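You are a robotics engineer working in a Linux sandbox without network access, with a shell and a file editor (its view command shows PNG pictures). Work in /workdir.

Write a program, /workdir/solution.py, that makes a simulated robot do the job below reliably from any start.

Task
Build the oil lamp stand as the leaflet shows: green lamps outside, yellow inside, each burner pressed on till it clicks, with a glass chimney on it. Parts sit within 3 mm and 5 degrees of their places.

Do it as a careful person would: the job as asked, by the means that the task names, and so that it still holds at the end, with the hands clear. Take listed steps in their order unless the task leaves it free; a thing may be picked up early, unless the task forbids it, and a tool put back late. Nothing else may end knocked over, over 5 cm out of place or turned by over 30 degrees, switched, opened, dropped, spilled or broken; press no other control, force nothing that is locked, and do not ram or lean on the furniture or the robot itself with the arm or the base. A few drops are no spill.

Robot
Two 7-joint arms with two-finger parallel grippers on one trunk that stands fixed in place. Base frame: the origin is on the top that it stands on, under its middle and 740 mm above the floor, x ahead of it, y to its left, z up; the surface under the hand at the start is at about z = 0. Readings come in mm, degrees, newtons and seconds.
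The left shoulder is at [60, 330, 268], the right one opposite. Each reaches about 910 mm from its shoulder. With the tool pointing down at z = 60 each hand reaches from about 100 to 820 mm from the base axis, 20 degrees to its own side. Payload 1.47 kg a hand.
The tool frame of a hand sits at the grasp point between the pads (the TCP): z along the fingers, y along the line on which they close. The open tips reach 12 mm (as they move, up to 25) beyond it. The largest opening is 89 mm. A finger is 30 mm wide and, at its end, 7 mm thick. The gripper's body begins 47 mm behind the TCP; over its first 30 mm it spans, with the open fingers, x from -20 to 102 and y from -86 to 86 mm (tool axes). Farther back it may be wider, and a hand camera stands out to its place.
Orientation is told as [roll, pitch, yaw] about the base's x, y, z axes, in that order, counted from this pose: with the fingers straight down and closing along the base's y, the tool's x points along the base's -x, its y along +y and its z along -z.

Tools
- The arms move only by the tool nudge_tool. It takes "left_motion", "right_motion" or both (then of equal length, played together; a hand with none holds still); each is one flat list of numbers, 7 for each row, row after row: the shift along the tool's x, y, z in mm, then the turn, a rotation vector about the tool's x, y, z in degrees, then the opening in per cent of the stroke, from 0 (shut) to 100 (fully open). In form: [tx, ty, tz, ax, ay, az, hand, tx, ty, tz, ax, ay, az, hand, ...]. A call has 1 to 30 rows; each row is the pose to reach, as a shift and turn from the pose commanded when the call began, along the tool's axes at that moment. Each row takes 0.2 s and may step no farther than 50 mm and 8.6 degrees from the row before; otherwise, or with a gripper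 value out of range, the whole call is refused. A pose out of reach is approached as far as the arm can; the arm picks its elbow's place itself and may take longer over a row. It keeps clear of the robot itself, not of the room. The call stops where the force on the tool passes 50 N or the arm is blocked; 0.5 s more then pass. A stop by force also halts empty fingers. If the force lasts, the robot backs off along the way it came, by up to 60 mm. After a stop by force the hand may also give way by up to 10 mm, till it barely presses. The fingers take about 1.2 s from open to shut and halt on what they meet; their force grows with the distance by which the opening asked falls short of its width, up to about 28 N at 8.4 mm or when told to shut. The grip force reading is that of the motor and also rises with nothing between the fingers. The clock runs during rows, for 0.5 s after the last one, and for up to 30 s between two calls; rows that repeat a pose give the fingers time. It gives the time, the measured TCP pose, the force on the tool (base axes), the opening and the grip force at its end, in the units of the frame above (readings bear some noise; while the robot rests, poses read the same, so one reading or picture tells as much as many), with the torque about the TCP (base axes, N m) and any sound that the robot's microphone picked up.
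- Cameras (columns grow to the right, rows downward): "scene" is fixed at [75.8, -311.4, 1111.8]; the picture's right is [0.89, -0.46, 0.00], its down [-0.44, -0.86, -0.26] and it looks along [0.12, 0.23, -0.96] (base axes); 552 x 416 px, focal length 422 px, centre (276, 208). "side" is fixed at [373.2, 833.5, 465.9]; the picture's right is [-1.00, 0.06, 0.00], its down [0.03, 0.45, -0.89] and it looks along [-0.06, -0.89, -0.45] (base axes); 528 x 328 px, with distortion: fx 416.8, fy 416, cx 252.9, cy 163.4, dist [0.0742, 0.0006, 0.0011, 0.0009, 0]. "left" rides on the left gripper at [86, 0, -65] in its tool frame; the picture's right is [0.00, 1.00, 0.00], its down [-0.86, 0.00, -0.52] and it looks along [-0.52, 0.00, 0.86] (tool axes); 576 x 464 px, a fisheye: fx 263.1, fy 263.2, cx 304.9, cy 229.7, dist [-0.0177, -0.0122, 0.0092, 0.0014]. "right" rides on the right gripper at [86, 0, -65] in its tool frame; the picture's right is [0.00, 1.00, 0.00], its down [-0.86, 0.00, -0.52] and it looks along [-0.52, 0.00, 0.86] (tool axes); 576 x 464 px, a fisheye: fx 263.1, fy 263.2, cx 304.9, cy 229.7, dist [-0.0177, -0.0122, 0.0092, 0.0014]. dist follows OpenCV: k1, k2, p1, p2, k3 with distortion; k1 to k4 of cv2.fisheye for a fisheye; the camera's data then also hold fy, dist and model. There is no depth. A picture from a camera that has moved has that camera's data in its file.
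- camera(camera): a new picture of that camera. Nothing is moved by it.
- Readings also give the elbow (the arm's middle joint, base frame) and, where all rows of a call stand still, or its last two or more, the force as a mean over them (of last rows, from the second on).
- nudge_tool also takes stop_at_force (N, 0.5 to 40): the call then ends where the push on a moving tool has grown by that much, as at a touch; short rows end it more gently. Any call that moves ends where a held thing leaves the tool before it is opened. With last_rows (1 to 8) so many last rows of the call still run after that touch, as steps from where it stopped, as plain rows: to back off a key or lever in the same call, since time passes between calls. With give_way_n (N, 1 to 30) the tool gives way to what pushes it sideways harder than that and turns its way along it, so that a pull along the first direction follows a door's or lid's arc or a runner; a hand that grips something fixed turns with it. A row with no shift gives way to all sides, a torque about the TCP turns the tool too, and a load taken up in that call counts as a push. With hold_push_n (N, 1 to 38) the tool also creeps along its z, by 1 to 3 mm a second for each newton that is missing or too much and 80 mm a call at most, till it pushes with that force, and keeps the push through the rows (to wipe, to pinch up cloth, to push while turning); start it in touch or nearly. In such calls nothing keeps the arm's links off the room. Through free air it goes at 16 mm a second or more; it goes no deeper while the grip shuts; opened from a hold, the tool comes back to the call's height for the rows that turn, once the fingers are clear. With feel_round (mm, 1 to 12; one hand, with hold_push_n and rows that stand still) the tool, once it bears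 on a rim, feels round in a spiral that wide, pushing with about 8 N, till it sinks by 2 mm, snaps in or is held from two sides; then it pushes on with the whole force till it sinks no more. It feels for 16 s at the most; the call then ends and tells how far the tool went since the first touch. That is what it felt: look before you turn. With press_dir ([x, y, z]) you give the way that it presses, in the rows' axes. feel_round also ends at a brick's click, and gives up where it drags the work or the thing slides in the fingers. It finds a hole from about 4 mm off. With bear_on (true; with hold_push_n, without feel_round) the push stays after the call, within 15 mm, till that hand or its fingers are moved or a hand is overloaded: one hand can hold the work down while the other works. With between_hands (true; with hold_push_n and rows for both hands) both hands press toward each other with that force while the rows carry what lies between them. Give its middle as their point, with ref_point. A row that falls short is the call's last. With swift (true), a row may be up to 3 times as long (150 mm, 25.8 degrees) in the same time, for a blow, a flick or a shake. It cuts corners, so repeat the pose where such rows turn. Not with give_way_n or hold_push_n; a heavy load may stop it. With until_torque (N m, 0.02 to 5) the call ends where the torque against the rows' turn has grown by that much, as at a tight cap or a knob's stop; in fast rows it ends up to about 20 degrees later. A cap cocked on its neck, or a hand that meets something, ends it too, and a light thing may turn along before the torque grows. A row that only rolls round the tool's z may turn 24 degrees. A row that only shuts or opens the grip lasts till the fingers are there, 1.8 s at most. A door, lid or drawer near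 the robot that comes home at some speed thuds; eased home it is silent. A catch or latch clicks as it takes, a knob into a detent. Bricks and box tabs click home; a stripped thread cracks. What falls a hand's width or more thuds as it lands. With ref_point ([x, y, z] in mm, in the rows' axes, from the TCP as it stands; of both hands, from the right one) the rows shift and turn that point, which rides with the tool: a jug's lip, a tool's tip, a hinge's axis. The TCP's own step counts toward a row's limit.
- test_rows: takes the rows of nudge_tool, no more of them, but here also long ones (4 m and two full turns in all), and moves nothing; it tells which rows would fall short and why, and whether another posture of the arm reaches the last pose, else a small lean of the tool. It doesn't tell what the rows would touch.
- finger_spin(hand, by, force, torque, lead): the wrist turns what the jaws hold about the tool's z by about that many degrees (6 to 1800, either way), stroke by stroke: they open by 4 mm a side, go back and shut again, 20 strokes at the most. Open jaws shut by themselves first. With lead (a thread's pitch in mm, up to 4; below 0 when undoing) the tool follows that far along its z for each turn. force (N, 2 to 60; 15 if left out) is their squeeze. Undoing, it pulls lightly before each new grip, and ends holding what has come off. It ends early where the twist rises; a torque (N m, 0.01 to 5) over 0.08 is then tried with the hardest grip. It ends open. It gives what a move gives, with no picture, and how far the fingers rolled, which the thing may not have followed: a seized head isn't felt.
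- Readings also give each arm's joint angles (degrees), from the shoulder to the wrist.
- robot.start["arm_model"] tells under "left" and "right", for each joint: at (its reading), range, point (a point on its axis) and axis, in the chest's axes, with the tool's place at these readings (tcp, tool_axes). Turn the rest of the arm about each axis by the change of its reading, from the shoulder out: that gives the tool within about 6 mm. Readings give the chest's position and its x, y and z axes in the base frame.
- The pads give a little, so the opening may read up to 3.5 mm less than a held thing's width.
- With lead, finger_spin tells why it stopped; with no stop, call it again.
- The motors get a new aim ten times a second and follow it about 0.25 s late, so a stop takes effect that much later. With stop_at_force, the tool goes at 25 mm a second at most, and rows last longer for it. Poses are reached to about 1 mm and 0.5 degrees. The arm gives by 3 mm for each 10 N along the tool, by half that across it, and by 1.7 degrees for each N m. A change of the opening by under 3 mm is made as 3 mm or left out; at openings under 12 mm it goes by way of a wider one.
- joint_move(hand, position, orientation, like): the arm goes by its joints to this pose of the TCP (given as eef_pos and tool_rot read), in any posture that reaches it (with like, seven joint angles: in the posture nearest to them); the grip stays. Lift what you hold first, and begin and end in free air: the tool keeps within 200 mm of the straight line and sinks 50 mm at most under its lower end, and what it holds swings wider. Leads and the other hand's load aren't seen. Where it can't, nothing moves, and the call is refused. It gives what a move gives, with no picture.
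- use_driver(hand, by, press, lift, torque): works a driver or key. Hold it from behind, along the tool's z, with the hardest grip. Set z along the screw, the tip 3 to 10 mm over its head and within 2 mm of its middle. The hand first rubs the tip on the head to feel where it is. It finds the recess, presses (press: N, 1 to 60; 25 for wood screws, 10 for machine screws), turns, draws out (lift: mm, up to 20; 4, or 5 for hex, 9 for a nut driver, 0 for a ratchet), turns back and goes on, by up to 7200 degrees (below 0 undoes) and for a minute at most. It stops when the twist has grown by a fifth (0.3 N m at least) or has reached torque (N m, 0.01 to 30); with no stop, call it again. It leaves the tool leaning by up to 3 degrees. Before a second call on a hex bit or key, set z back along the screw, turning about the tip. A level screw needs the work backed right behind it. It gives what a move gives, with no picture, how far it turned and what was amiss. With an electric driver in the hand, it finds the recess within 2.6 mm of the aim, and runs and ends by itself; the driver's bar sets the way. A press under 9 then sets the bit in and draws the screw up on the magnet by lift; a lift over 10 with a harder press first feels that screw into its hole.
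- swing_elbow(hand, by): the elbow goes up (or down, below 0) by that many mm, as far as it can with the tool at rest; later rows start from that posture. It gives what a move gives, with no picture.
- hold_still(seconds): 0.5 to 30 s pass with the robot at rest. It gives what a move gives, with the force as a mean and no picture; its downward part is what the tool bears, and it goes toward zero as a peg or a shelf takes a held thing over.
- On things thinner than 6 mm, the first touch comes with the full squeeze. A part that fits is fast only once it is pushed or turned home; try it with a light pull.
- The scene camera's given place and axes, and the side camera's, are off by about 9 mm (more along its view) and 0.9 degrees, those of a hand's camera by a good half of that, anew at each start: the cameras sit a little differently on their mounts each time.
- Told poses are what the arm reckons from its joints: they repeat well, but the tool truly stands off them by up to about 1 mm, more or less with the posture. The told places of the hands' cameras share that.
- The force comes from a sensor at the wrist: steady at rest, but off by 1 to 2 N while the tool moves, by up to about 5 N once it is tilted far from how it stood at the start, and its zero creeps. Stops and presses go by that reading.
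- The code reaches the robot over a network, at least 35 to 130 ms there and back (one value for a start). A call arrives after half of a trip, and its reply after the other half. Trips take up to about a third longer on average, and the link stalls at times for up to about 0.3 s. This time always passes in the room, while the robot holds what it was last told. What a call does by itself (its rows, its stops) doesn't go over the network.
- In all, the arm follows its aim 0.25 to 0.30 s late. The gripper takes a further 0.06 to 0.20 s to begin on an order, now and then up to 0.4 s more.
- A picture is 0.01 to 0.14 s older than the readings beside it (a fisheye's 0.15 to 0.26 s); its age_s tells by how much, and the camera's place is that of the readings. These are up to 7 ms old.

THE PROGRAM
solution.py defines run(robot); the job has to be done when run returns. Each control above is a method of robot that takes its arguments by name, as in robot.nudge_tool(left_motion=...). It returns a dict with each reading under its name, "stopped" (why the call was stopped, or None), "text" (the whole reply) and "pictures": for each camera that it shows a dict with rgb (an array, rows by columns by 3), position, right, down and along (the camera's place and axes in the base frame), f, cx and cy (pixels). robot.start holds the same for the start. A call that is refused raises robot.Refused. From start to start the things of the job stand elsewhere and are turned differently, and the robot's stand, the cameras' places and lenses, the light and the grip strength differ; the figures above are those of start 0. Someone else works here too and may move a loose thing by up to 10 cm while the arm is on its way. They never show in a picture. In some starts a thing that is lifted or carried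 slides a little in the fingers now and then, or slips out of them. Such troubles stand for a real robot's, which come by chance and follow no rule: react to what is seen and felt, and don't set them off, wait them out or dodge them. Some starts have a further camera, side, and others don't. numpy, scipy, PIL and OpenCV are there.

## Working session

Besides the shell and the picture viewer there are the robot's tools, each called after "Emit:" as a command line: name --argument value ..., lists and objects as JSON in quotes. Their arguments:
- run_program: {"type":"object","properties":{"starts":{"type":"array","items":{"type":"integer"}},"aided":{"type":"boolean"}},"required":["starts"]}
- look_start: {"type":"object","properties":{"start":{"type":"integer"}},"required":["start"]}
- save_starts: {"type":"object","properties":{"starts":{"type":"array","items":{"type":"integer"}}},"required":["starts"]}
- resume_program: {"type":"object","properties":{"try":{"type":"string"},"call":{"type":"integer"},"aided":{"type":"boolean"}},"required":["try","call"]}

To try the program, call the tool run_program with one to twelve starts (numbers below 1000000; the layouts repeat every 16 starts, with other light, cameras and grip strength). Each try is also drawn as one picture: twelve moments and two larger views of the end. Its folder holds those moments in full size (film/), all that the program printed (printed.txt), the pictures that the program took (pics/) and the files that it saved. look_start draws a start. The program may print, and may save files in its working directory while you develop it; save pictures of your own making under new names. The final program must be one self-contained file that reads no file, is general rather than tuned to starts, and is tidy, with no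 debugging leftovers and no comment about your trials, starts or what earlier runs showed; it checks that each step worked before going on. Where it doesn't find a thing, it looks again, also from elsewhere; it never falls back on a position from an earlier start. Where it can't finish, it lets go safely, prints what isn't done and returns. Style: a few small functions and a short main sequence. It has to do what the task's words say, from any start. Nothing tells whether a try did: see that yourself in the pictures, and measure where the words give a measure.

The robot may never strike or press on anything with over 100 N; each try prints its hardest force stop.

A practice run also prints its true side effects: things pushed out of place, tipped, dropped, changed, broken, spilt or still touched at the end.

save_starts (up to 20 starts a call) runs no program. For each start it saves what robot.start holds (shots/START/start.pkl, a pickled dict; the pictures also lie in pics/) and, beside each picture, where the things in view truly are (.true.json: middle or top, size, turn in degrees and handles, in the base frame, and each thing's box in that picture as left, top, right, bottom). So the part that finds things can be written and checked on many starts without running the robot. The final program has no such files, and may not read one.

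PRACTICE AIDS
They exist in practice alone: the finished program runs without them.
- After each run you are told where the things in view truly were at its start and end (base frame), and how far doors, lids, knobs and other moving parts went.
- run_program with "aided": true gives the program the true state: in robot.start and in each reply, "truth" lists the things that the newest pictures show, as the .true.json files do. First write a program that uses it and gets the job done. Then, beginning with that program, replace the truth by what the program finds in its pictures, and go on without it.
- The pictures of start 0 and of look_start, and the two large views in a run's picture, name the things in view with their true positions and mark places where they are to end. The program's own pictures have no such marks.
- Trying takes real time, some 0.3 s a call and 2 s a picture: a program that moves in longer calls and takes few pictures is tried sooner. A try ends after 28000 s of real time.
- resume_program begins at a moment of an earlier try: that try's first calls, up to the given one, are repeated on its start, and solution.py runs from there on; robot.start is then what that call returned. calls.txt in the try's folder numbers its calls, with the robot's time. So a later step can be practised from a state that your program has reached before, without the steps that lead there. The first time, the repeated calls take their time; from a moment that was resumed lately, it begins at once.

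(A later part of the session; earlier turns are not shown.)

```bash
cd /workdir && ls && cat mk.sh && wc -l src/*.py && cat src/a_head.py src/b_parts.py src/c_view.py
```

```text
__pycache__
base.py
cal1.py
cal2.py
cal3.py
dbg_log.py
ex1.py
ex10.py
ex11.py
ex12.py
ex13.py
ex14.py
ex15.py
ex16.py
ex2.py
ex3.py
ex4.py
ex5.py
ex6.py
ex7.py
ex8.py
ex9.py
fitlib.py
g1.py
geo.py
lf.py
m5.npy
mk.sh
mont.py
off.py
old
pics
pr.sh
rep.py
runs
seg.sh
shots
solution.py
src
start0
sub.py
t1.py
t10.py
t11.py
t12.py
t13.py
t14.py
t15.py
t16.py
t17.py
t18.py
t19.py
t2.py
t20.py
t21.py
t22.py
t23.py
t24.py
t25.py
t26.py
t27.py
t28.py
t29.py
t3.py
t30.py
t31.py
t32.py
t33.py
t34.py
t35.py
t36.py
t4.py
t5.py
t6.py
t7.py
t8.py
t9.py
t_leaf.py
tr.py
v
x.sh
xbase.py
#!/bin/bash
# mk.sh dbg | final
cd /workdir
if [ "$1" = final ]; then cat src/*.py | grep -v '#dbg' > solution.py; else cat src/*.py dbg_log.py > solution.py; fi
python3 -m py_compile solution.py && wc -l solution.py
   92 src/a_head.py
  154 src/b_parts.py
  141 src/c_view.py
  140 src/d_hand.py
  113 src/e_room.py
  255 src/f_survey.py
  373 src/g_build.py
 1268 total
"""Builds the oil lamp stand: two posts, the rail, four tanks, four burners, four chimneys.

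Lengths are mm, angles degrees, forces newtons; a pose is a 4 x 4 matrix in the base frame.
"""
import itertools
import re
from collections import namedtuple
from contextlib import suppress

import cv2
import numpy as np
from scipy import ndimage
from scipy.spatial.transform import Rotation


class Trouble(Exception):
    """A step did not go as planned."""


class NoWay(Trouble):
    """The arm can't get to a place in the way that was planned."""


# ---------------------------------------------------------------- geometry

def pose(x=0, y=0, z=0, roll=0, pitch=0, yaw=0):
    m = np.eye(4)
    m[:3, :3] = Rotation.from_euler("xyz", [roll, pitch, yaw], degrees=True).as_matrix()
    m[:3, 3] = x, y, z
    return m


DOWN = pose(pitch=180)
inv = np.linalg.inv


def moved(m, points):
    return np.asarray(points, float) @ m[:3, :3].T + m[:3, 3]


def raised(m, by):
    return pose(z=by) @ m


def heading(m):
    return np.degrees(np.arctan2(-m[0, 1], m[1, 1]))


def wrap(angle, period=360):
    return (angle + period / 2) % period - period / 2


def apart(a, b):
    """Horizontal distance between two poses."""
    return np.hypot(*(a[:2, 3] - b[:2, 3]))


def difference(a, b):
    """Shift and turn from pose a to pose b, along the axes of a."""
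    d = inv(a) @ b
    return np.r_[d[:3, 3], Rotation.from_matrix(d[:3, :3]).as_rotvec(degrees=True)]


def displaced(m, change):
    """The opposite of difference()."""
    d = np.eye(4)
    d[:3, :3] = Rotation.from_rotvec(change[3:], degrees=True).as_matrix()
    d[:3, 3] = change[:3]
    return m @ d


def block(xs, ys, zs, step=12):
    """Points that fill a box."""
    axes = [np.linspace(a, b, int(abs(b - a) / step) + 2) for a, b in (xs, ys, zs)]
    return np.array(list(itertools.product(*axes)))


def table_grid(z, step):
    x, y = np.meshgrid(np.arange(-200, 1000, step), np.arange(-900, 900, step), indexing="ij")
    return np.stack([x, y, np.full(x.shape, z)], -1).astype(float)


def unit(vectors):
    return vectors / (np.linalg.norm(vectors, axis=-1, keepdims=True) + 1e-9)


def sample(image, uv, how=cv2.INTER_LINEAR):
    """The image's values at a two-dimensional array of (column, row) places."""
    uv = np.clip(uv, -9, 9999).astype(np.float32)
    return cv2.remap(image, uv[..., 0], uv[..., 1], how)


# ---------------------------------------------------------------- the parts

PEGS, HOLES = (-172, 172), (-117, -39, 39, 117)
FOOT_TOP = 28


def ring(x, z, radius, count=None):
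    """Points on a level circle, each with its tangent."""
    a = np.linspace(0, 2 * np.pi, count or int(10 + 1.3 * radius), endpoint=False)
    c, s, zero = np.cos(a), np.sin(a), 0 * a
    return np.c_[x + radius * c, radius * s, z + zero, -s, c, zero]


def segment(a, b, step):
    """Points on a straight edge, each with its tangent."""
    way = np.subtract(b, a)
    count = int(np.linalg.norm(way) / step) + 1
    return np.c_[a + np.outer(np.arange(count) + 0.5, way) / count, np.tile(way / np.linalg.norm(way), (count, 1))]


def turned(profile, rings=None):
    """The outline of a turned shape, given by (radius, height) corners, as a function of the eye's place.
    rings: the circles that show on it, if they are other than those of its corners."""
    creases = [ring(0, z, radius) for radius, z in rings or profile]
    section = np.zeros((1000, 400), np.uint8)
    corners = np.array([(-2, profile[0][1]), *profile, (-2, profile[-1][1])]) + (0, 5)
    section = cv2.erode(cv2.fillPoly(section, [np.int32(10 * corners)], 1), np.ones((7, 7)))

    def outline(eye):
        edges = list(creases)
        for (r1, z1), (r2, z2) in zip(profile, profile[1:]):
            grazing = (r1 + (r2 - r1) / max(z2 - z1, 1) * (eye[2] - z1)) / np.hypot(*eye[:2])
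            if z2 - z1 > 2 and abs(grazing) < 1:
                for a in np.arctan2(eye[1], eye[0]) + np.arccos(grazing) * np.array([1, -1]):
                    c, s = np.cos(a), np.sin(a)
                    edges.append(segment((r1 * c, r1 * s, z1), (r2 * c, r2 * s, z2), 3))
        edges = np.concatenate(edges)
        rays = edges[:, None, :3] + unit(eye - edges[:, None, :3]) * np.arange(1, 70, 1.5)[:, None]
        inside = sample(section, 10 * np.stack([np.hypot(rays[..., 0], rays[..., 1]), rays[..., 2] + 5], -1))
        return edges[~inside.any(1)]
    return outline


def board(half_x, half_y, top, eye):
    """The top edges of a board, and the bottom edges that face the eye."""
    corners = np.array([(1, 1), (-1, 1), (-1, -1), (1, -1), (1, 1)]) * (half_x, half_y)
    return [segment((*a, z), (*b, z), 12) for a, b in zip(corners, corners[1:]) for z in (top, 0)
            if z or (eye[:2] - a) @ (a + b) > 0]


def rail_outline(eye):
    holes = [ring(x, 16, 18.75) for x in HOLES] + [ring(x, 16, 7.4) for x in PEGS]
    return np.concatenate(board(195, 28, 16, eye) + holes)


def foot_outline(eye):
    pegs = [PEG.outline(eye - (x, 0, FOOT_TOP)) + (x, 0, FOOT_TOP, 0, 0, 0) for x in PEGS]
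    return np.concatenate(board(205, 50, FOOT_TOP - 3, eye) + pegs)


def leaflet_outline(_):
    """An A3 sheet that leans back by 30 degrees."""
    corners = np.array([(0, 210, 0), (0, -210, 0), (148.5, -210, 257), (148.5, 210, 257), (0, 210, 0)])
    return np.concatenate([segment(a, b, 12) for a, b in zip(corners, corners[1:])])


PEG_SHAPE = [(9.5, 0), (9.5, 26), (7.5, 31)]
POST_SHAPE = [(17, 0), (17, 62), (7, 62), (7, 82), (4.3, 87)]
TANK_SHAPE = [(18, 0), (18, 14), (24, 14), (24, 46), (20, 50), (11.3, 50), (11.3, 56.5), (10, 58)]
BURNER_SHAPE = [(11.5, 0), (16, 0), (16, 8), (21.6, 8), (21.6, 19), (18.3, 19), (18.3, 11), (4, 11), (4, 26), (2.8, 26), (2.8, 33)]
CHIMNEY_SHAPE = [(16, 0), (16, 10), (20.3, 22), (20.3, 31), (15.5, 47), (15.5, 56)]
CHIMNEY_RINGS = [(16, 0), (20.3, 27), (15.3, 56), (13.1, 56)]
CHIMNEY_BORE = [(14, 0), (14, 12), (17, 22), (17, 32), (12.5, 47), (12.5, 56)]
LAMP_SHAPE = TANK_SHAPE[:5] + [(16, 50)] + [(radius, z + 51.4) for radius, z in BURNER_SHAPE[2:]]

# faintest: the least likeness() that counts as seeing it; rim: radius and height of its most telling circle;
# tips: how high the finger tips stay above its underside; depth: how far it sinks onto its seat;
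# tilt, upright: for a part that has fallen over, by how much, and its kind when it stands.
Kind = namedtuple("Kind", "name outline length width height faintest rim tips depth tilt upright",
                  defaults=[None, 0, 0, 0, None])
LEAFLET = Kind("leaflet", leaflet_outline, 420, 0, 257, 0.4)
FOOT = Kind("foot", foot_outline, 410, 100, FOOT_TOP, 0.3)
PEG = Kind("peg", turned(PEG_SHAPE), 0, 19, 31, 0.35)
RAIL = Kind("rail", rail_outline, 390, 56, 16, 0.45, None, 2.5, 25)
POST = Kind("post", turned(POST_SHAPE, POST_SHAPE + [(17.4, 40)]), 0, 34, 87, 0.4, (17, 62), 28, 31)
TANK = Kind("tank", turned(TANK_SHAPE), 0, 48, 58, 0.45, (23, 47), 21, 14)
BURNER = Kind("burner", turned(BURNER_SHAPE), 0, 43, 33, 0.4, (20, 19), 5, 7)
LAMP = Kind("lamp", turned(LAMP_SHAPE), 0, 48, 84.4, 0.42, (20, 70.4), 21, 14)  # a tank with its burner on
CHIMNEY = Kind("chimney", turned(CHIMNEY_SHAPE, CHIMNEY_RINGS), 0, 40.5, 56, 0.26, (14, 56), 12.5, 8)


def fallen(kind, tilt, shown=None):
    """The kind tipped over toward -x, with its origin on the table under the place where it is gripped.
    shown: its outline, if that is another one when it lies."""
    frame = pose(pitch=-tilt) @ pose(z=-kind.tips - 10)
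    xs, _, heights = moved(frame, Thing(kind, frame).blocks()[0]).T
    frame = raised(frame, -heights.min())

    def outline(eye):
        edges = (shown or kind.outline)(moved(inv(frame), eye))
        return np.c_[moved(frame, edges[:, :3]), edges[:, 3:] @ frame[:3, :3].T]
    return kind._replace(outline=outline, length=2 * abs(xs).max(), height=np.ptp(heights), rim=(0, -heights.min()),
                         tips=max(-heights.min() - 16, 2), faintest=0.32, tilt=tilt, upright=kind)


# How far a part may be off where it is expected, along and about its own axes.
ON_TABLE, ON_STAND = (10, 10, 0, 0, 0, 10), (4, 4, 0, 0, 0, 1)

# An upright box with rounded corners, from the table up to its top.
Solid = namedtuple("Solid", "pose half_x half_y radius top")


class Thing:
    """A part; its pose is that of the middle of its underside, its score the likeness() at which it was found."""

    def __init__(self, kind, place, colour=None, supports=()):
        self.kind, self.pose, self.colour, self.supports = kind, place, colour, supports
        self.score = np.inf

    def solid(self):
        kind, flat = self.kind, pose(*self.pose[:2, 3], yaw=heading(self.pose))
        size = (kind.length / 2, kind.width / 2, 0) if kind.length else (0, 0, kind.width / 2)
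        return Solid(flat, *size, self.pose[2, 3] + kind.height)

    def blocks(self):
        """Point clouds whose hulls cover the part, in its own frame."""
        kind = self.kind
        if kind.length:
            ends = np.linspace(-kind.length / 2, kind.length / 2, 9)
            return [block(xs, (-kind.width / 2, kind.width / 2), (0, kind.height), 60) for xs in zip(ends, ends[1:])]
        return [np.concatenate([kind.outline(np.array([x, 0, 200.0]))[::2, :3] for x in (-200, 200)])]


class Slot:
    """A place for a part: on one support, across two, or with none on the bare table."""

    def __init__(self, kind, supports, offset, colour=None):
        self.kind, self.supports, self.offset, self.colour = kind, supports, offset, colour

    def pose(self):
        if not self.supports:
            return self.offset
        seats = [support.pose @ self.offset for support in self.supports]
        if len(seats) == 1:
            return pose(*seats[0][:3, 3])
        a, b = (seat[:3, 3] for seat in seats)
        return pose(*(a + b) / 2, yaw=np.degrees(np.arctan2(b[1] - a[1], b[0] - a[0])))


UPRIGHT = [POST, TANK, BURNER, LAMP, CHIMNEY]
FALLEN = [fallen(POST, 90), fallen(TANK, 90), fallen(TANK, 144), fallen(BURNER, 50), fallen(BURNER, 144),
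          fallen(LAMP, 90), fallen(CHIMNEY, 90, turned(CHIMNEY_BORE, [CHIMNEY_BORE[0], CHIMNEY_BORE[-1]]))]


# ---------------------------------------------------------------- pictures

def edge_field(rgb, floor):
    """The edge direction at each pixel as a doubled-angle vector; short where the edge is under the floor."""
    gx, gy = (cv2.Sobel(rgb, -1, dx, 1 - dx, scale=1 / 8) for dx in (1, 0))
    energy = (gx * gx + gy * gy).sum(2)
    return np.dstack([(gx * gx - gy * gy).sum(2), (2 * gx * gy).sum(2)]) / (energy + floor)[..., None]


def doubled(directions):
    x, y = np.moveaxis(directions, -1, 0)
    return np.stack([x * x - y * y, 2 * x * y], -1)


class View:
    """A picture with its camera; a hand's camera rides on that hand's calibrated mount."""

    def __init__(self, picture, hand=None):
        self.picture, self.hand = picture, hand
        self.rgb = picture["rgb"].astype(np.float32)
        self.told = np.eye(4)
        self.told[:3] = np.array([picture[k] for k in ("right", "down", "along", "position")]).T
        self.usable = np.zeros(self.rgb.shape[:2], np.float32)
        self.usable[3:-3, 3:-3] = 1
        if hand:
            self.tool = self.told @ inv(CAMERA)
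            self.tool[:3, 3] = hand.pose[:3, 3]
            self.told = self.tool @ CAMERA
            rows, columns = np.indices(self.usable.shape)
            self.usable *= np.hypot(columns - picture["cx"], rows - picture["cy"]) < 1.05 * picture["f"]
            self.hide(self.tool, hand_blocks(hand.width), 4 if hand.mount.any() else 20)
        self.smooth = cv2.GaussianBlur(self.rgb, None, 0.7)
        slope = sum(cv2.Sobel(self.smooth, -1, dx, 1 - dx, scale=1 / 8) ** 2 for dx in (1, 0)).sum(2)
        self.noise = np.percentile(slope[self.usable > 0], 30) + 0.05
        self.edges = edge_field(self.smooth, 8 * self.noise)

    def hide(self, place, blocks, margin=4):
        """Leaves out the part of the picture that these point clouds cover."""
        covered = np.zeros(self.usable.shape, np.uint8)
        for points in blocks:
            cv2.fillConvexPoly(covered, cv2.convexHull(self.project(moved(place, points)).astype(np.int32)), 1)
        self.usable = self.usable * (cv2.dilate(covered, np.ones((2 * margin + 1,) * 2)) == 0)

    def camera(self):
        return displaced(self.told, self.hand.mount) if self.hand else self.told

    def pixels(self, points):
        """Where points, given in the camera's frame, lie in the picture."""
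        p = self.picture
        x, y, z = np.moveaxis(points, -1, 0)
        if p.get("model") == "fisheye":
            off = np.hypot(x, y) + 1e-9
            angle = np.arctan2(off, z)
            scale = angle * np.polyval([*p["dist"][::-1], 1], np.minimum(angle, 1.3) ** 2) / off
        else:
            scale = 1 / np.maximum(z, 1)
        return np.stack([p["cx"] + p["f"] * scale * x, p["cy"] + p.get("fy", p["f"]) * scale * y], -1)

    def project(self, points):
        return self.pixels(moved(inv(self.camera()), points))

    def sees(self, uv):
        return sample(self.usable, uv) > 0.99


class Sighting:
    """A thing's outline laid over a view, and slid by up to so many pixels to where it fits best."""

    def __init__(self, thing, view, slide=0):
        self.thing, self.view = thing, view
        edges = thing.kind.outline(moved(inv(thing.pose), view.camera()[:3, 3]))
        uv = view.project(moved(thing.pose, edges[:, :3]))
        along = unit(view.project(moved(thing.pose, edges[:, :3] + 0.1 * edges[:, 3:])) - uv)
        seen = view.sees(uv[None])[0]
        self.points, self.uv, self.normals = edges[seen, :3], uv[seen], along[seen, ::-1] * (1, -1)
        self.share, self.score = seen.mean(), 0
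        if seen.any():
            shifts = np.array(list(itertools.product(range(-slide, slide + 1), repeat=2)))
            scores = (sample(view.edges, self.uv + shifts[:, None]) * doubled(self.normals)).sum(2).mean(1)
            self.uv, self.score = self.uv + shifts[scores.argmax()], scores.max()

    def snap(self, reach):
        """Moves each point across the outline onto the edge that the picture shows there."""
        steps = np.arange(-reach - 1, reach + 1.1, 0.5)
        across = self.uv[:, None] + steps[:, None] * self.normals[:, None]
        along = self.normals[:, None, ::-1] * (1, -1)
        colours = sum(sample(self.view.rgb, across + k * along, cv2.INTER_CUBIC) for k in (-1.5, -0.5, 0.5, 1.5)) / 4
        slope = np.linalg.norm(colours[:, 2:] - colours[:, :-2], axis=2)
        a, b, c = slope[:, :-2], slope[:, 1:-1], slope[:, 2:]
        merit = b * (b >= np.maximum(a, c)) / (1 + (steps[2:-2] / reach) ** 2)
        best = np.arange(len(b)), merit.argmax(1)
        between = 0.25 * (a - c)[best] / np.minimum((a - 2 * b + c)[best], -1e-6)
        self.uv = self.uv + (steps[2:-2][best[1]] + between)[:, None] * self.normals
        self.weights = merit[best] ** 2 / (merit[best] ** 2 + 30 * self.view.noise)

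    def misses(self, change):
        """The outline's distances from its edges, once the thing and the camera are displaced."""
        to_camera = inv(displaced(self.view.camera(), change[6:])) @ displaced(self.thing.pose, change[:6])
        return ((self.view.pixels(moved(to_camera, self.points)) - self.uv) * self.normals).sum(1)


def fit(things, views, spread, slide, hands=()):
    """Moves the things, and the camera mounts of these hands, till outlines and pictures agree.
    spread: how far the things may be expected to be off, along and about their own axes."""
    unknowns = [*things, *hands]
    stiffness = 1 / np.maximum([*spread] * len(things) + [5, 5, 5, 0.6, 0.6, 0.6] * len(hands), 1e-3) ** 2
    total = np.concatenate([np.zeros(6 * len(things))] + [hand.mount for hand in hands])
    for reach in (3, 2.5, 2, 1.5, 1.5):
        terms = []
        for thing, view in itertools.product(things, views):
            sighting = Sighting(thing, view, slide if reach == 3 else 0)
            if sighting.share > 0.2 and sighting.score > 0.1:
                sighting.snap(reach)
                misses = sighting.misses(np.zeros(12))
                slopes = np.zeros((len(misses), len(total)))
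                for offset, owner in ((0, thing), (6, view.hand)):
                    for k in range(6 * (owner in unknowns)):
                        nudged = sighting.misses(0.01 * np.eye(12)[offset + k])
                        slopes[:, 6 * unknowns.index(owner) + k] = (nudged - misses) / 0.01
                terms.append((misses, slopes, sighting.weights))
        if not terms:
            return
        misses, slopes, weights = map(np.concatenate, zip(*terms))
        step = np.zeros(len(total))
        for tolerance in np.geomspace(10, reach / 4, 8):
            weighted = slopes.T * weights / (1 + ((misses + slopes @ step) / tolerance) ** 2)
            step = -np.linalg.solve(weighted @ slopes + np.diag(stiffness), weighted @ misses + stiffness * total)
        total += step
        for thing, change in zip(things, step.reshape(-1, 6)):
            thing.pose = displaced(thing.pose, change)
        for hand, mount in zip(hands, total.reshape(-1, 6)[len(things):]):
            hand.mount = mount.copy()


def likeness(thing, views, slide=0):
    """How well the thing's outline agrees with the pictures, from 0 to 1; near views count most."""
    sightings = [Sighting(thing, view, slide) for view in views]
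    weights = [(s.share > (0.2 if thing.kind.length else 0.4)) * s.share / np.sum((s.view.told - thing.pose)[:3, 3] ** 2) for s in sightings]
    return np.dot(weights, [s.score for s in sightings]) / (sum(weights) + 1e-12)
```

```bash
cd /workdir && cat src/d_hand.py src/e_room.py
```

```text
# ---------------------------------------------------------------- the hands

STROKE = 88.8
CAMERA = pose(86.3, 0, -64.7) @ pose(pitch=-31.1) @ pose(yaw=90)


def tip_reach(width):
    """How far the finger tips stand out beyond the TCP; they advance as they shut."""
    return np.sqrt(2989 - (width / 2 - 9.4) ** 2) - 30


def hand_blocks(width):
    """Fingers, knuckles, links and body as point clouds in the tool frame."""
    tip, half = tip_reach(width), width / 2
    finger = [(15, 7, 0, 15), (15, 13, 15, 38), (19, 20, 38, 52), (12, 33, 52, 62), (12, 45, 62, 78)]
    blocks = [block((-x, x), (s * half, s * (half + y)), (tip - a, tip - b))
              for x, y, a, b in finger for s in (1, -1)]
    return blocks + [block((-22, 22), (y, y + 26), (-47, -100), 25) for y in range(-52, 52, 26)]


def hand_points(width):
    camera = block((70, 110), (-16, 16), (-56, -95), 20)
    wrist = block((-42, 42), (-55, 55), (-90, -260), 60)
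    return np.concatenate(hand_blocks(width) + [camera, wrist])


class Hand:
    """One arm. Long moves are planned in polar poses about its shoulder: radius,
    azimuth (outward is positive), height, wrist turn and lean about the closing line."""

    def __init__(self, robot, name):
        self.robot, self.name = robot, name
        self.side = 1 if name == "left" else -1
        self.shoulder = np.array([*robot.start["arm_model"][name]["point"][0][:2], robot.start["chest position"][2]])
        self.mount = np.zeros(6)
        self.opening = STROKE
        self.held, self.grip, self.clicked = None, None, False
        self.read(robot.start)
        self.aim = self.pose

    def read(self, reply):
        def value(key):
            return np.array(reply[f"{self.name}_{key}"], float)
        self.pose = pose(*value("eef_pos"), *value("tool_rot")) @ DOWN
        self.force, self.width, self.joints = value("force"), float(value("width")), value("joint angles")
        self.clicked |= bool(re.search(r"heard:.*(snap|click)", reply["text"]))
        self.stopped, self.fell_short = bool(reply["stopped"]), "out of reach" in reply["text"]

    def rows(self, poses):
        opening = 100 * min(self.opening / STROKE, 1)
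        return {f"{self.name}_motion": [float(v) for p in poses for v in (*difference(self.aim, p), opening)]}

    def play(self, poses, **options):
        """Runs through the poses; tells whether the hand came to their end."""
        for first in range(0, len(poses), 30):
            part = poses[first:first + 30]
            self.read(self.robot.nudge_tool(**self.rows(part), **options))
            if self.stopped or self.fell_short:
                self.aim = self.pose
                return False
            self.aim = part[-1]
        return True

    def line(self, goal, step=30):
        change = difference(self.aim, goal)
        count = int(max(np.linalg.norm(change[:3]) / step, np.linalg.norm(change[3:]) / 7)) + 1
        return [displaced(self.aim, change * (k + 1) / count) for k in range(count)]

    def follow(self, poses):
        """A move through free air."""
        if not self.play(poses + poses[-1:]):
            raise (Trouble if self.stopped else NoWay)(f"the {self.name} hand was held up on its way")
        self.aim = displaced(self.aim, 0.5 * difference(self.aim, self.pose))

    def glide(self, goal, step=30):
        self.follow(self.line(goal, step))

    def swing(self, polar):
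        """Goes by the joints to a polar pose, with the elbow up."""
        radius, azimuth, _, turn, lean = polar
        goal = self.place_of(polar)
        like = [-azimuth, (radius - 480) / 5, 0, 205 - radius / 4.8, 0, 80, turn - 180]
        try:
            self.read(self.robot.joint_move(
                hand=self.name, position=goal[:3, 3].tolist(), orientation=[0, float(lean), float(heading(goal))],
                like=[float(angle) for angle in like]))
        except self.robot.Refused:
            return self.follow(self.arc(self.polar(), polar))
        self.aim = self.pose
        if self.stopped:
            raise Trouble(f"the {self.name} hand was held up on its way")

    def jaws(self, opening):
        self.opening = opening
        self.play([self.aim])

    def reaches(self, poses):
        return "fall short" not in self.robot.test_rows(**self.rows(poses))["text"]

    def wrist(self, tool):
        """Where the forearm meets the wrist, with the tool at this pose."""
        axis = tool[:3, 2]
        top = tool[:3, 3] - 247 * axis
        inward = (self.shoulder - top) * (1, 1, 0)
        return top + 76 * unit(inward - (inward @ axis) * axis)

    def spans(self, tool):
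        """Whether the pose is within reach, not cramped, and clear of the other arm when that is parked."""
        wrist, other = self.wrist(tool) - self.shoulder, pose(*self.shoulder * (1, -1, 1))
        return (np.hypot(*wrist[:2]) > 98 and np.linalg.norm(wrist) < 640 and wrist[2] > -150
                and apart(tool, other) > 215 and apart(tool, other @ pose(115, -200 * self.side)) > 300)

    def place_of(self, polar):
        radius, azimuth, z, turn, lean = polar
        a = np.radians(azimuth)
        x, y = self.shoulder[:2] + radius * np.array([np.cos(a), self.side * np.sin(a)])
        return pose(x, y, z, 0, lean, self.side * (azimuth + turn)) @ DOWN

    def polar_of(self, tool, near=170):
        x, y = tool[:2, 3] - self.shoulder[:2]
        azimuth = np.degrees(np.arctan2(self.side * y, x))
        turn = near + wrap(self.side * heading(tool) - azimuth - near)
        lean = np.degrees(np.arcsin(tool[2, 0]))
        return np.array([np.hypot(x, y), azimuth, tool[2, 3], turn, lean])

    def polar(self):
        return self.polar_of(self.aim, near=self.joints[6] + 180)

    def arc(self, a, b):
        """The poses on the way between two polar poses."""
        d = b - a
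        length = np.linalg.norm([d[0], d[2], np.radians(d[1]) * max(a[0], b[0])])
        count = int(max(length / 35, np.hypot(d[1] + d[3], d[4]) / 7.5)) + 1
        return [self.place_of(a + d * (k + 1) / count) for k in range(count)]

    def look(self):
        self.read(self.robot.hold_still(seconds=0.5))
        return View(self.robot.camera(camera=self.name)["pictures"][self.name], self)


# ---------------------------------------------------------------- the room

class Room:
    """What is known of the table: the leaflet, the loose parts and the stand as built so far."""

    def __init__(self, hands, leaflet):
        self.hands, self.leaflet = hands, leaflet
        self.fixed = [Solid(pose(*hand.shoulder[:2]), 0, 0, 50, 330) for hand in hands]
        self.fixed += [Solid(pose(), 0, 0, 45, 110), Solid(pose(-10), 75, 25, 0, 120), Solid(pose(-70), 40, 0, 25, 700)]
        self.loose, self.built, self.clutter = [], [], []
        self.stock = {"post": 2, "rail": 1, "tank": 4, "burner": 4, "lamp": 0, "chimney": 4}
        self.unclicked = None

    def lying(self, kind):
        """The loose parts of a kind, from left to right."""
        return sorted((thing for thing in self.loose if thing.kind.name == kind.name), key=lambda thing: -thing.pose[1, 3])

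    def placed(self, kind):
        """The parts of a kind on the stand, from left to right."""
        return sorted((thing for thing in self.built if thing.kind is kind), key=lambda thing: -thing.pose[1, 3])

    def missing(self, kind):
        return self.stock[kind.name] > len(self.lying(kind) + self.placed(kind))

    def empty_slots(self, kind):
        """The places on the stand that can take a part of this kind now, from left to right."""
        if kind is POST:
            slots = [Slot(kind, (peg,), pose()) for peg in self.placed(PEG)]
        elif kind is RAIL:
            slots = [Slot(kind, posts, pose(z=62)) for posts in itertools.combinations(self.placed(POST), 2)]
        elif kind is CHIMNEY:
            slots = [Slot(kind, (lamp,), pose(z=62.2)) for lamp in self.placed(LAMP)]
        else:
            slots = [Slot(kind, (rail,), pose(x, 0, 2), "green" if abs(x) > 80 else "yellow")
                     for rail in self.placed(RAIL) for x in sorted(HOLES, key=lambda x: -x * rail.pose[1, 0])]
        return [slot for slot in slots
                if all(thing.supports != slot.supports or apart(thing.pose, slot.pose()) > 20 for thing in self.built)]

    def free_slots(self, kind):
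        """Roomy places on the bare table, first those that both hands reach."""
        grid = table_grid(0, 10)
        gap = self.clearance(grid)
        rating = np.minimum(gap, 100) - 0.1 * np.linalg.norm(grid - (250, 0, 0), axis=2)
        peaks = (rating == ndimage.maximum_filter(rating, 9)) & (gap > 50) & (grid[..., 0] > 160)
        return [Slot(kind, (), pose(*spot)) for spot in grid[peaks][np.argsort(-rating[peaks])][:5]]

    def solids(self, but=()):
        return self.fixed + self.clutter + [thing.solid() for thing in self.loose + self.built if thing not in but]

    def clearance(self, points, but=()):
        """The distance of each point from the nearest thing on the table, or from the wall."""
        u, v, z = np.moveaxis(moved(inv(self.leaflet), points), -1, 0)
        gap = np.minimum(200 - u, np.maximum.reduce([0.5 * z - 0.866 * u, abs(v) - 215, z - 265]))
        for solid in self.solids(but):
            gap = np.minimum(gap, np.maximum(aside(solid, points), z - solid.top))
        return gap


def aside(solid, points):
    """The horizontal distance of points from a solid."""
    x, y, _ = np.moveaxis(abs(moved(inv(solid.pose), points)), -1, 0)
    return np.hypot(np.maximum(x - solid.half_x, 0), np.maximum(y - solid.half_y, 0)) - solid.radius


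def room_for(hand, room, poses, opening=None, load=None, but=()):
    """The clearance of the hand, its wrist and its load at each of the poses."""
    points = hand_points(hand.width if opening is None else opening)
    if load is not None:
        points = np.concatenate([points, load])
    wrists = np.array([hand.wrist(p) for p in poses])
    return np.minimum(room.clearance(np.array([moved(p, points) for p in poses]), but).min(1),
                      room.clearance(wrists - (0, 0, 60), but))


def route(hand, room, goal):
    """The polar stops of a clear way to the goal: up, round and down again."""
    start = hand.polar()
    load = moved(hand.grip, np.concatenate(hand.held.blocks())) if hand.held else None
    ways = []
    for wrist, rise, widest in itertools.product((None, (90, 0)), (0, 70, 140, -70), (700, 560, 400, 260, 200)):
        height = min(max(start[2], goal[2]) + rise, 400)
        up, over = (np.array([min(max(q[0], 230), widest), q[1], height, *(wrist or q[3:])]) for q in (start, goal))
        stops = [start, up, over, goal]
        if hand.spans(hand.place_of(up)) and hand.spans(hand.place_of(over)):
            gaps = room_for(hand, room, [p for a, b in zip(stops, stops[1:]) for p in hand.arc(a, b)], load=load)
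            if gaps.min() >= min(25, gaps[0] - 1, gaps[-1] - 1):
                return stops
            ways.append((gaps.min(), stops))
    gap, stops = max(ways, key=lambda way: way[0], default=(0, None))
    if gap < 8:
        raise NoWay(f"no clear way for the {hand.name} hand")
    return stops


def travel(hand, room, goal):
    start, up, over, goal = route(hand, room, np.array(goal, float))
    if np.linalg.norm(up - start) > 3:
        hand.follow(hand.arc(start, up))
    legs = int(abs(over[1] - up[1]) / 55) + 1
    for k in range(legs):
        hand.swing(up + (over - up) * (k + 1) / legs)
    if np.linalg.norm(goal - over) > 3:
        hand.follow(hand.arc(over, goal))


def park(hand, room):
    """Draws the hand back beside its shoulder, out of the other hand's way."""
    spots = [np.array([230, azimuth, 340, 90, 0]) for azimuth in (60, 90, 30)]
    spot = max(spots, key=lambda q: min(room_for(hand, room, [hand.place_of(q)])[0], 50))
    if np.linalg.norm(hand.polar() - spot) > 15:
        travel(hand, room, spot)
```

```bash
cd /workdir && cat src/f_survey.py
```

```text
# ---------------------------------------------------------------- finding things

def plan_views(views, measure, grid):
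    """What each view shows of a measure at the grid's points; NaN where it doesn't see them."""
    places = [view.project(grid) for view in views]
    return np.array([np.where(view.sees(uv), sample(measure(view), uv), np.nan) for view, uv in zip(views, places)])


def vote(views, test, grid):
    """The share of the views in which each grid point passes a test on its colour."""
    votes = plan_views(views, lambda view: test(*tint(view)).astype(np.float32), grid)
    return (np.nansum(votes, 0) / (np.isfinite(votes).sum(0) + 0.3)).astype(np.float32)


def tint(view):
    """How much redder than green, and how much greener than blue, each pixel is than the table."""
    uv = view.project(table_grid(0, 20)[15:36, 15:78])
    logs = np.log(view.smooth + 5)
    table = sample(logs, uv)[view.sees(uv)]
    red, green, blue = np.moveaxis(logs - (np.median(table, 0) if len(table) > 50 else 0), -1, 0)
    return red - green, green - blue


def green(redder, _):
    return redder < -0.3


def vivid(redder, greener):
    return green(redder, greener) | (greener > 0.25)


def match(image, grid, pattern, angles):
    """Where and how turned pattern(x, y), a map of +1, 0 and -1, fits a plan view best."""
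    step = grid[1, 0, 0] - grid[0, 0, 0]
    span = np.arange(-(420 // step), 420 // step + 1) * step
    x, y = np.meshgrid(span, span, indexing="ij")
    found = []
    for angle in angles:
        c, s = np.cos(np.radians(angle)), np.sin(np.radians(angle))
        kernel = pattern(c * x + s * y, c * y - s * x).astype(np.float32)
        kernel = kernel / np.where(kernel > 0, (kernel > 0).sum(), (kernel < 0).sum()).astype(np.float32)
        score = cv2.filter2D(image, -1, kernel, borderType=cv2.BORDER_CONSTANT)
        at = np.unravel_index(score.argmax(), score.shape)
        found.append((score[at], pose(*grid[at][:2], yaw=angle)))
    return max(found, key=lambda f: f[0])[1]


def find_leaflet(views):
    """The middle of the leaflet's lower edge, with x toward the wall behind it."""
    def brightness(view):
        grey = cv2.morphologyEx(view.rgb.mean(2), cv2.MORPH_CLOSE, np.ones((13, 13)))
        uv = view.project(grid[40:90, 60:165])
        return grey / np.percentile(sample(grey, uv)[view.sees(uv)], 40)

    def pattern(x, y):
        sheet = (0 < x) & (x < 50) & (abs(y) < 215)
        return 1 * sheet - ((-50 < x) & (x < 0) & (abs(y) < 400)) - ((0 < x) & (x < 90) & (abs(abs(y) - 325) < 90))

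    grid = table_grid(0, 8)
    white = np.nan_to_num(np.clip(np.fmin.reduce(plan_views(views, brightness, grid)) * 5 - 6.5, -0.5, 0.5))
    return match(cv2.morphologyEx(white, cv2.MORPH_CLOSE, np.ones((7, 7))), grid, pattern, range(-80, 81, 2))


def refine_leaflet(views, room):
    sheet = Thing(LEAFLET, room.leaflet)
    for slide in (16, 4):
        fit([sheet], views, (30, 30, 0, 0, 0, 5), slide)
    print('  leaflet', difference(room.leaflet, sheet.pose).round(), round(likeness(sheet, views), 2), end='')  #dbg
    if likeness(sheet, views) > LEAFLET.faintest:
        room.leaflet = sheet.pose


def find_board(kind, views, test):
    def pattern(x, y):
        beyond = np.maximum(abs(x) - kind.length / 2, abs(y) - kind.width / 2)
        return 1 * (beyond < 0) - ((0 < beyond) & (beyond < 30))

    grid = table_grid(kind.height * 0.7, 4)
    return Thing(kind, match(vote(views, test, grid), grid, pattern, range(0, 180, 2)))


def plan_edges(views, grid):
    """The edges at the grid's height on which the views agree; near views count most."""
    field, weight = 0, 0.3
    for view in views:
        near = np.float32(400 ** 2 / np.sum((grid - view.told[:3, 3]) ** 2, -1))
        uv = view.project(grid)
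        seen = cv2.erode(np.float32(view.sees(uv)), None) * near ** 2
        field, weight = field + edge_field(sample(view.smooth, uv), 15 * view.noise) * seen[..., None], weight + seen
    return field / weight[..., None]


def outline_guesses(kind, views, room):
    """Parts at the places on the free table where the views show this kind's rim or, if it lies, its outline."""
    radius, height = kind.rim
    edges = kind.outline(np.array([0.1, 0, 900])) if kind.tilt else ring(0, height, radius, 200)
    grid, yaws = table_grid(height, 2), range(0, 360, 10 if kind.tilt else 360)
    field, scores = plan_edges(views, grid), []
    for turn in (pose(yaw=yaw) for yaw in yaws):
        kernel = np.zeros((65, 65, 2), np.float32)
        cells = np.round(moved(turn, edges[:, :3])[:, :2].T / 2).astype(int) + 32
        np.add.at(kernel, tuple(cells), doubled(moved(turn, edges[:, 3:])[:, :2]) / len(edges))
        kernel = cv2.GaussianBlur(kernel, None, 0.6)
        scores.append(sum(cv2.filter2D(field[..., k], -1, kernel[..., k]) * (1, -1)[k] for k in (0, 1)))
    scores = np.array(scores) * (room.clearance(grid * (1, 1, 0)) > 10)
    peaks = np.argwhere((scores == ndimage.maximum_filter(scores, (7, 11, 11), mode="wrap")) & (scores > 0.05))
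    peaks = sorted(peaks, key=lambda peak: -scores[tuple(peak)])[:8 if kind.tilt else 24]
    return [Thing(kind, pose(*grid[i, j, :2], yaw=yaws[k])) for k, i, j in peaks]


def colour_guesses(kind, views, room):
    """Fallen parts at the coloured spots on the free table, turned in the ways that look best."""
    grid, things = table_grid(22, 2), []
    spots = (vote(views, vivid, grid) > 0.7) & (room.clearance(grid * (1, 1, 0)) > 3)
    depth = cv2.GaussianBlur(2 * ndimage.distance_transform_edt(spots), None, 2)
    for x, y, _ in grid[(depth == ndimage.maximum_filter(depth, 15)) & (depth > 7)]:
        near = sorted(views, key=lambda view: apart(view.told, pose(x, y)))[:6]
        options = [Thing(kind, pose(x, y, yaw=yaw)) for yaw in range(0, 360, 20)]
        things += sorted(options, key=lambda thing: -likeness(thing, near, 7))[:2]
    return things


def guesses(kind, views, room):
    stout = kind.tilt and kind.upright not in (POST, CHIMNEY)
    things = (colour_guesses if stout else outline_guesses)(kind, views, room)
    for thing in things * bool(kind.tilt):
        fit([thing], views, ON_TABLE, 7 if stout else 3)
    return things


def find_small_parts(views, room, kinds):
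    """Adds the parts of these kinds that are missing, the most convincing first; in doubt a part stands."""
    things = [thing for kind in kinds if room.missing(kind) for thing in guesses(kind, views, room)]
    for thing in things:
        thing.score = likeness(thing, views, 1) - 0.05 * bool(thing.kind.tilt)
    for thing in sorted(things, key=lambda thing: -thing.score):
        kind, body = thing.kind, moved(thing.pose, block((-12, 12), (-12, 12), (10, 36), 9))[None]
        if (thing.score > kind.faintest and room.missing(kind) and room.clearance(thing.pose[:3, 3] + (0, 0, 5)) > 12
                and (vote(views, vivid, body).mean() < 0.4) == (kind.name == "chimney")):
            fit([thing], views, ON_TABLE, 1)
            if kind.name in ("tank", "lamp"):
                thing.colour = "green" if vote(views, green, body).mean() > 0.15 else "yellow"
            room.loose.append(thing)
            print(kind.name[:2] + (thing.colour or ' ')[0] + str(kind.tilt or ''), *thing.pose[:2, 3].round().astype(int), '%.2f' % thing.score, end=', ')  #dbg


def find_clutter(views, room):
    """Brightly coloured things that are none of the parts."""
    grid = table_grid(30, 4)
    spots = (vote(views, vivid, grid) > 0.5) & (room.clearance(grid * (1, 1, 0)) > 15)
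    labels, count = ndimage.label(ndimage.binary_opening(spots, iterations=2))
    for label in range(1, count + 1):
        centre, radius = cv2.minEnclosingCircle(np.float32(grid[labels == label][:, :2]))
        if 15 < radius < 90:
            room.clutter.append(Solid(pose(*centre), 0, 0, radius + 10, 120))
            print('cl', np.round(centre), round(radius), end='')  #dbg


def tour(hand, room):
    """Pictures of this hand's side of the table, from a wide and a narrow ring."""
    spots = [(340, 60, 290, 90, 0)] + [(520, azimuth, 290, 90, 0) for azimuth in (45, 15, -15, -45)]
    spots += [(330, -60, 290, 90, 0), (230, -80, 290, 250, 0)] + [(340, azimuth, 290, 250, 0) for azimuth in (-65, -35, 0, 35, 70)]
    views = []
    for spot in map(np.array, spots):
        while spot[0] > 240 and room_for(hand, room, [hand.place_of(spot)])[0] < 30:
            spot[0] -= 40
        if room_for(hand, room, [hand.place_of(spot)])[0] >= 30:
            with suppress(NoWay):
                travel(hand, room, spot)
                views.append(hand.look())
    park(hand, room)
    return views


def find_stand(views, room):
    """Finds the foot; what is built on it goes where the foot has gone."""
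    foot = find_board(FOOT, views, lambda redder, greener: (redder > 0.3) & (greener > 0.1))
    fit([foot], views, ON_TABLE, 8)
    print('  foot', foot.pose[:2, 3].round(1), round(heading(foot.pose), 1), round(likeness(foot, views), 2), TRUE(foot))  #dbg
    if likeness(foot, views) < FOOT.faintest / (1 + bool(room.built)):
        raise Trouble("the foot is not to be seen")
    before = heading(room.built[0].pose) if room.built else 90
    foot.pose = pose(*foot.pose[:2, 3], yaw=before + wrap(heading(foot.pose) - before, 180))
    if not room.built:
        room.built = [foot] + [Thing(PEG, foot.pose @ pose(x, 0, FOOT_TOP)) for x in PEGS]
    elif np.linalg.norm(difference(room.built[0].pose, foot.pose) * (1, 1, 0, 0, 0, 3)) > 6:
        shift = foot.pose @ inv(room.built[0].pose)
        for thing in room.built:
            thing.pose = shift @ thing.pose


def check_stand(views, room):
    """Strikes off the parts that are no longer seen on the stand, from the top down, and adds those that are."""
    for thing in room.built[:2:-1]:
        if not any(thing in other.supports for other in room.built):
            print('+%s %.2f' % (thing.kind.name[:2], likeness(thing, views, 2)), end=' ')  #dbg
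            if likeness(thing, views, 2) < 0.9 * thing.kind.faintest:
                room.built.remove(thing)
    for kind in (POST, RAIL, LAMP, TANK, CHIMNEY):
        for slot in room.empty_slots(kind):
            thing = Thing(kind, slot.pose(), slot.colour, slot.supports)
            print('-%s %.2f' % (thing.kind.name[:2], likeness(thing, views, 2)), end=' ')  #dbg
            if room.missing(kind) and likeness(thing, views, 2) > 1.3 * kind.faintest:
                room.built.append(thing)
    print()  #dbg


def calibrate(hand, room, views):
    """Refines the camera's mount with low views round a part, as near as those in which it will work."""
    things = [thing for thing in room.loose if thing.kind is not CHIMNEY]
    best = pose(*hand.shoulder) @ pose(350, -100 * hand.side)
    views = [view for view in views if view.hand is hand]
    for thing in sorted(things, key=lambda thing: apart(thing.pose, best)):
        radius, azimuth = hand.polar_of(thing.pose)[:2]
        spots = [(radius, azimuth, 135, turn, 0) for turn in (30, 120, 210, 300)]
        poses = [hand.place_of(spot) for spot in spots]
        if radius > 230 and hand.spans(poses[0]) and room_for(hand, room, poses).min() > 25:
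            for spot in spots:
                with suppress(NoWay):
                    travel(hand, room, spot)
                    views.append(hand.look())
            break
    fit(things, views, ON_TABLE, 2, [hand])
    print('  mount', hand.mount.round(2), CALL())  #dbg
    park(hand, room)


def find_rail(views, room):
    """The first time, the rail also serves to calibrate the hands' cameras."""
    rail = find_board(RAIL, views, lambda redder, greener: (greener > 0.3) & (0 < redder) & (redder < 0.35))
    for slide in (12, 4):
        fit([rail], views, ON_TABLE, slide, () if room.built else room.hands)
    print('  rail', rail.pose[:2, 3].round(1), round(heading(rail.pose), 1), round(likeness(rail, views), 2), TRUE(rail), [h.mount.round(2) for h in room.hands])  #dbg
    if likeness(rail, views) > RAIL.faintest:
        room.loose.append(rail)


def survey(room):
    """Looks over the whole table and finds anew whatever no longer looks as it did."""
    for hand in room.hands:
        park(hand, room)
    views = [view for hand in room.hands for view in tour(hand, room)]
    kinds = UPRIGHT + FALLEN if room.built else UPRIGHT
    room.loose = [thing for thing in room.loose if likeness(thing, views, 1) > 0.9 * thing.score]
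    print('  kept', len(room.loose), end='')  #dbg
    room.clutter = []
    if room.missing(RAIL):
        find_rail(views, room)
    refine_leaflet(views, room)
    find_stand(views, room)
    check_stand(views, room)
    find_small_parts(views, room, kinds)
    find_clutter(views, room)
    print(CALL())  #dbg
    return views
```

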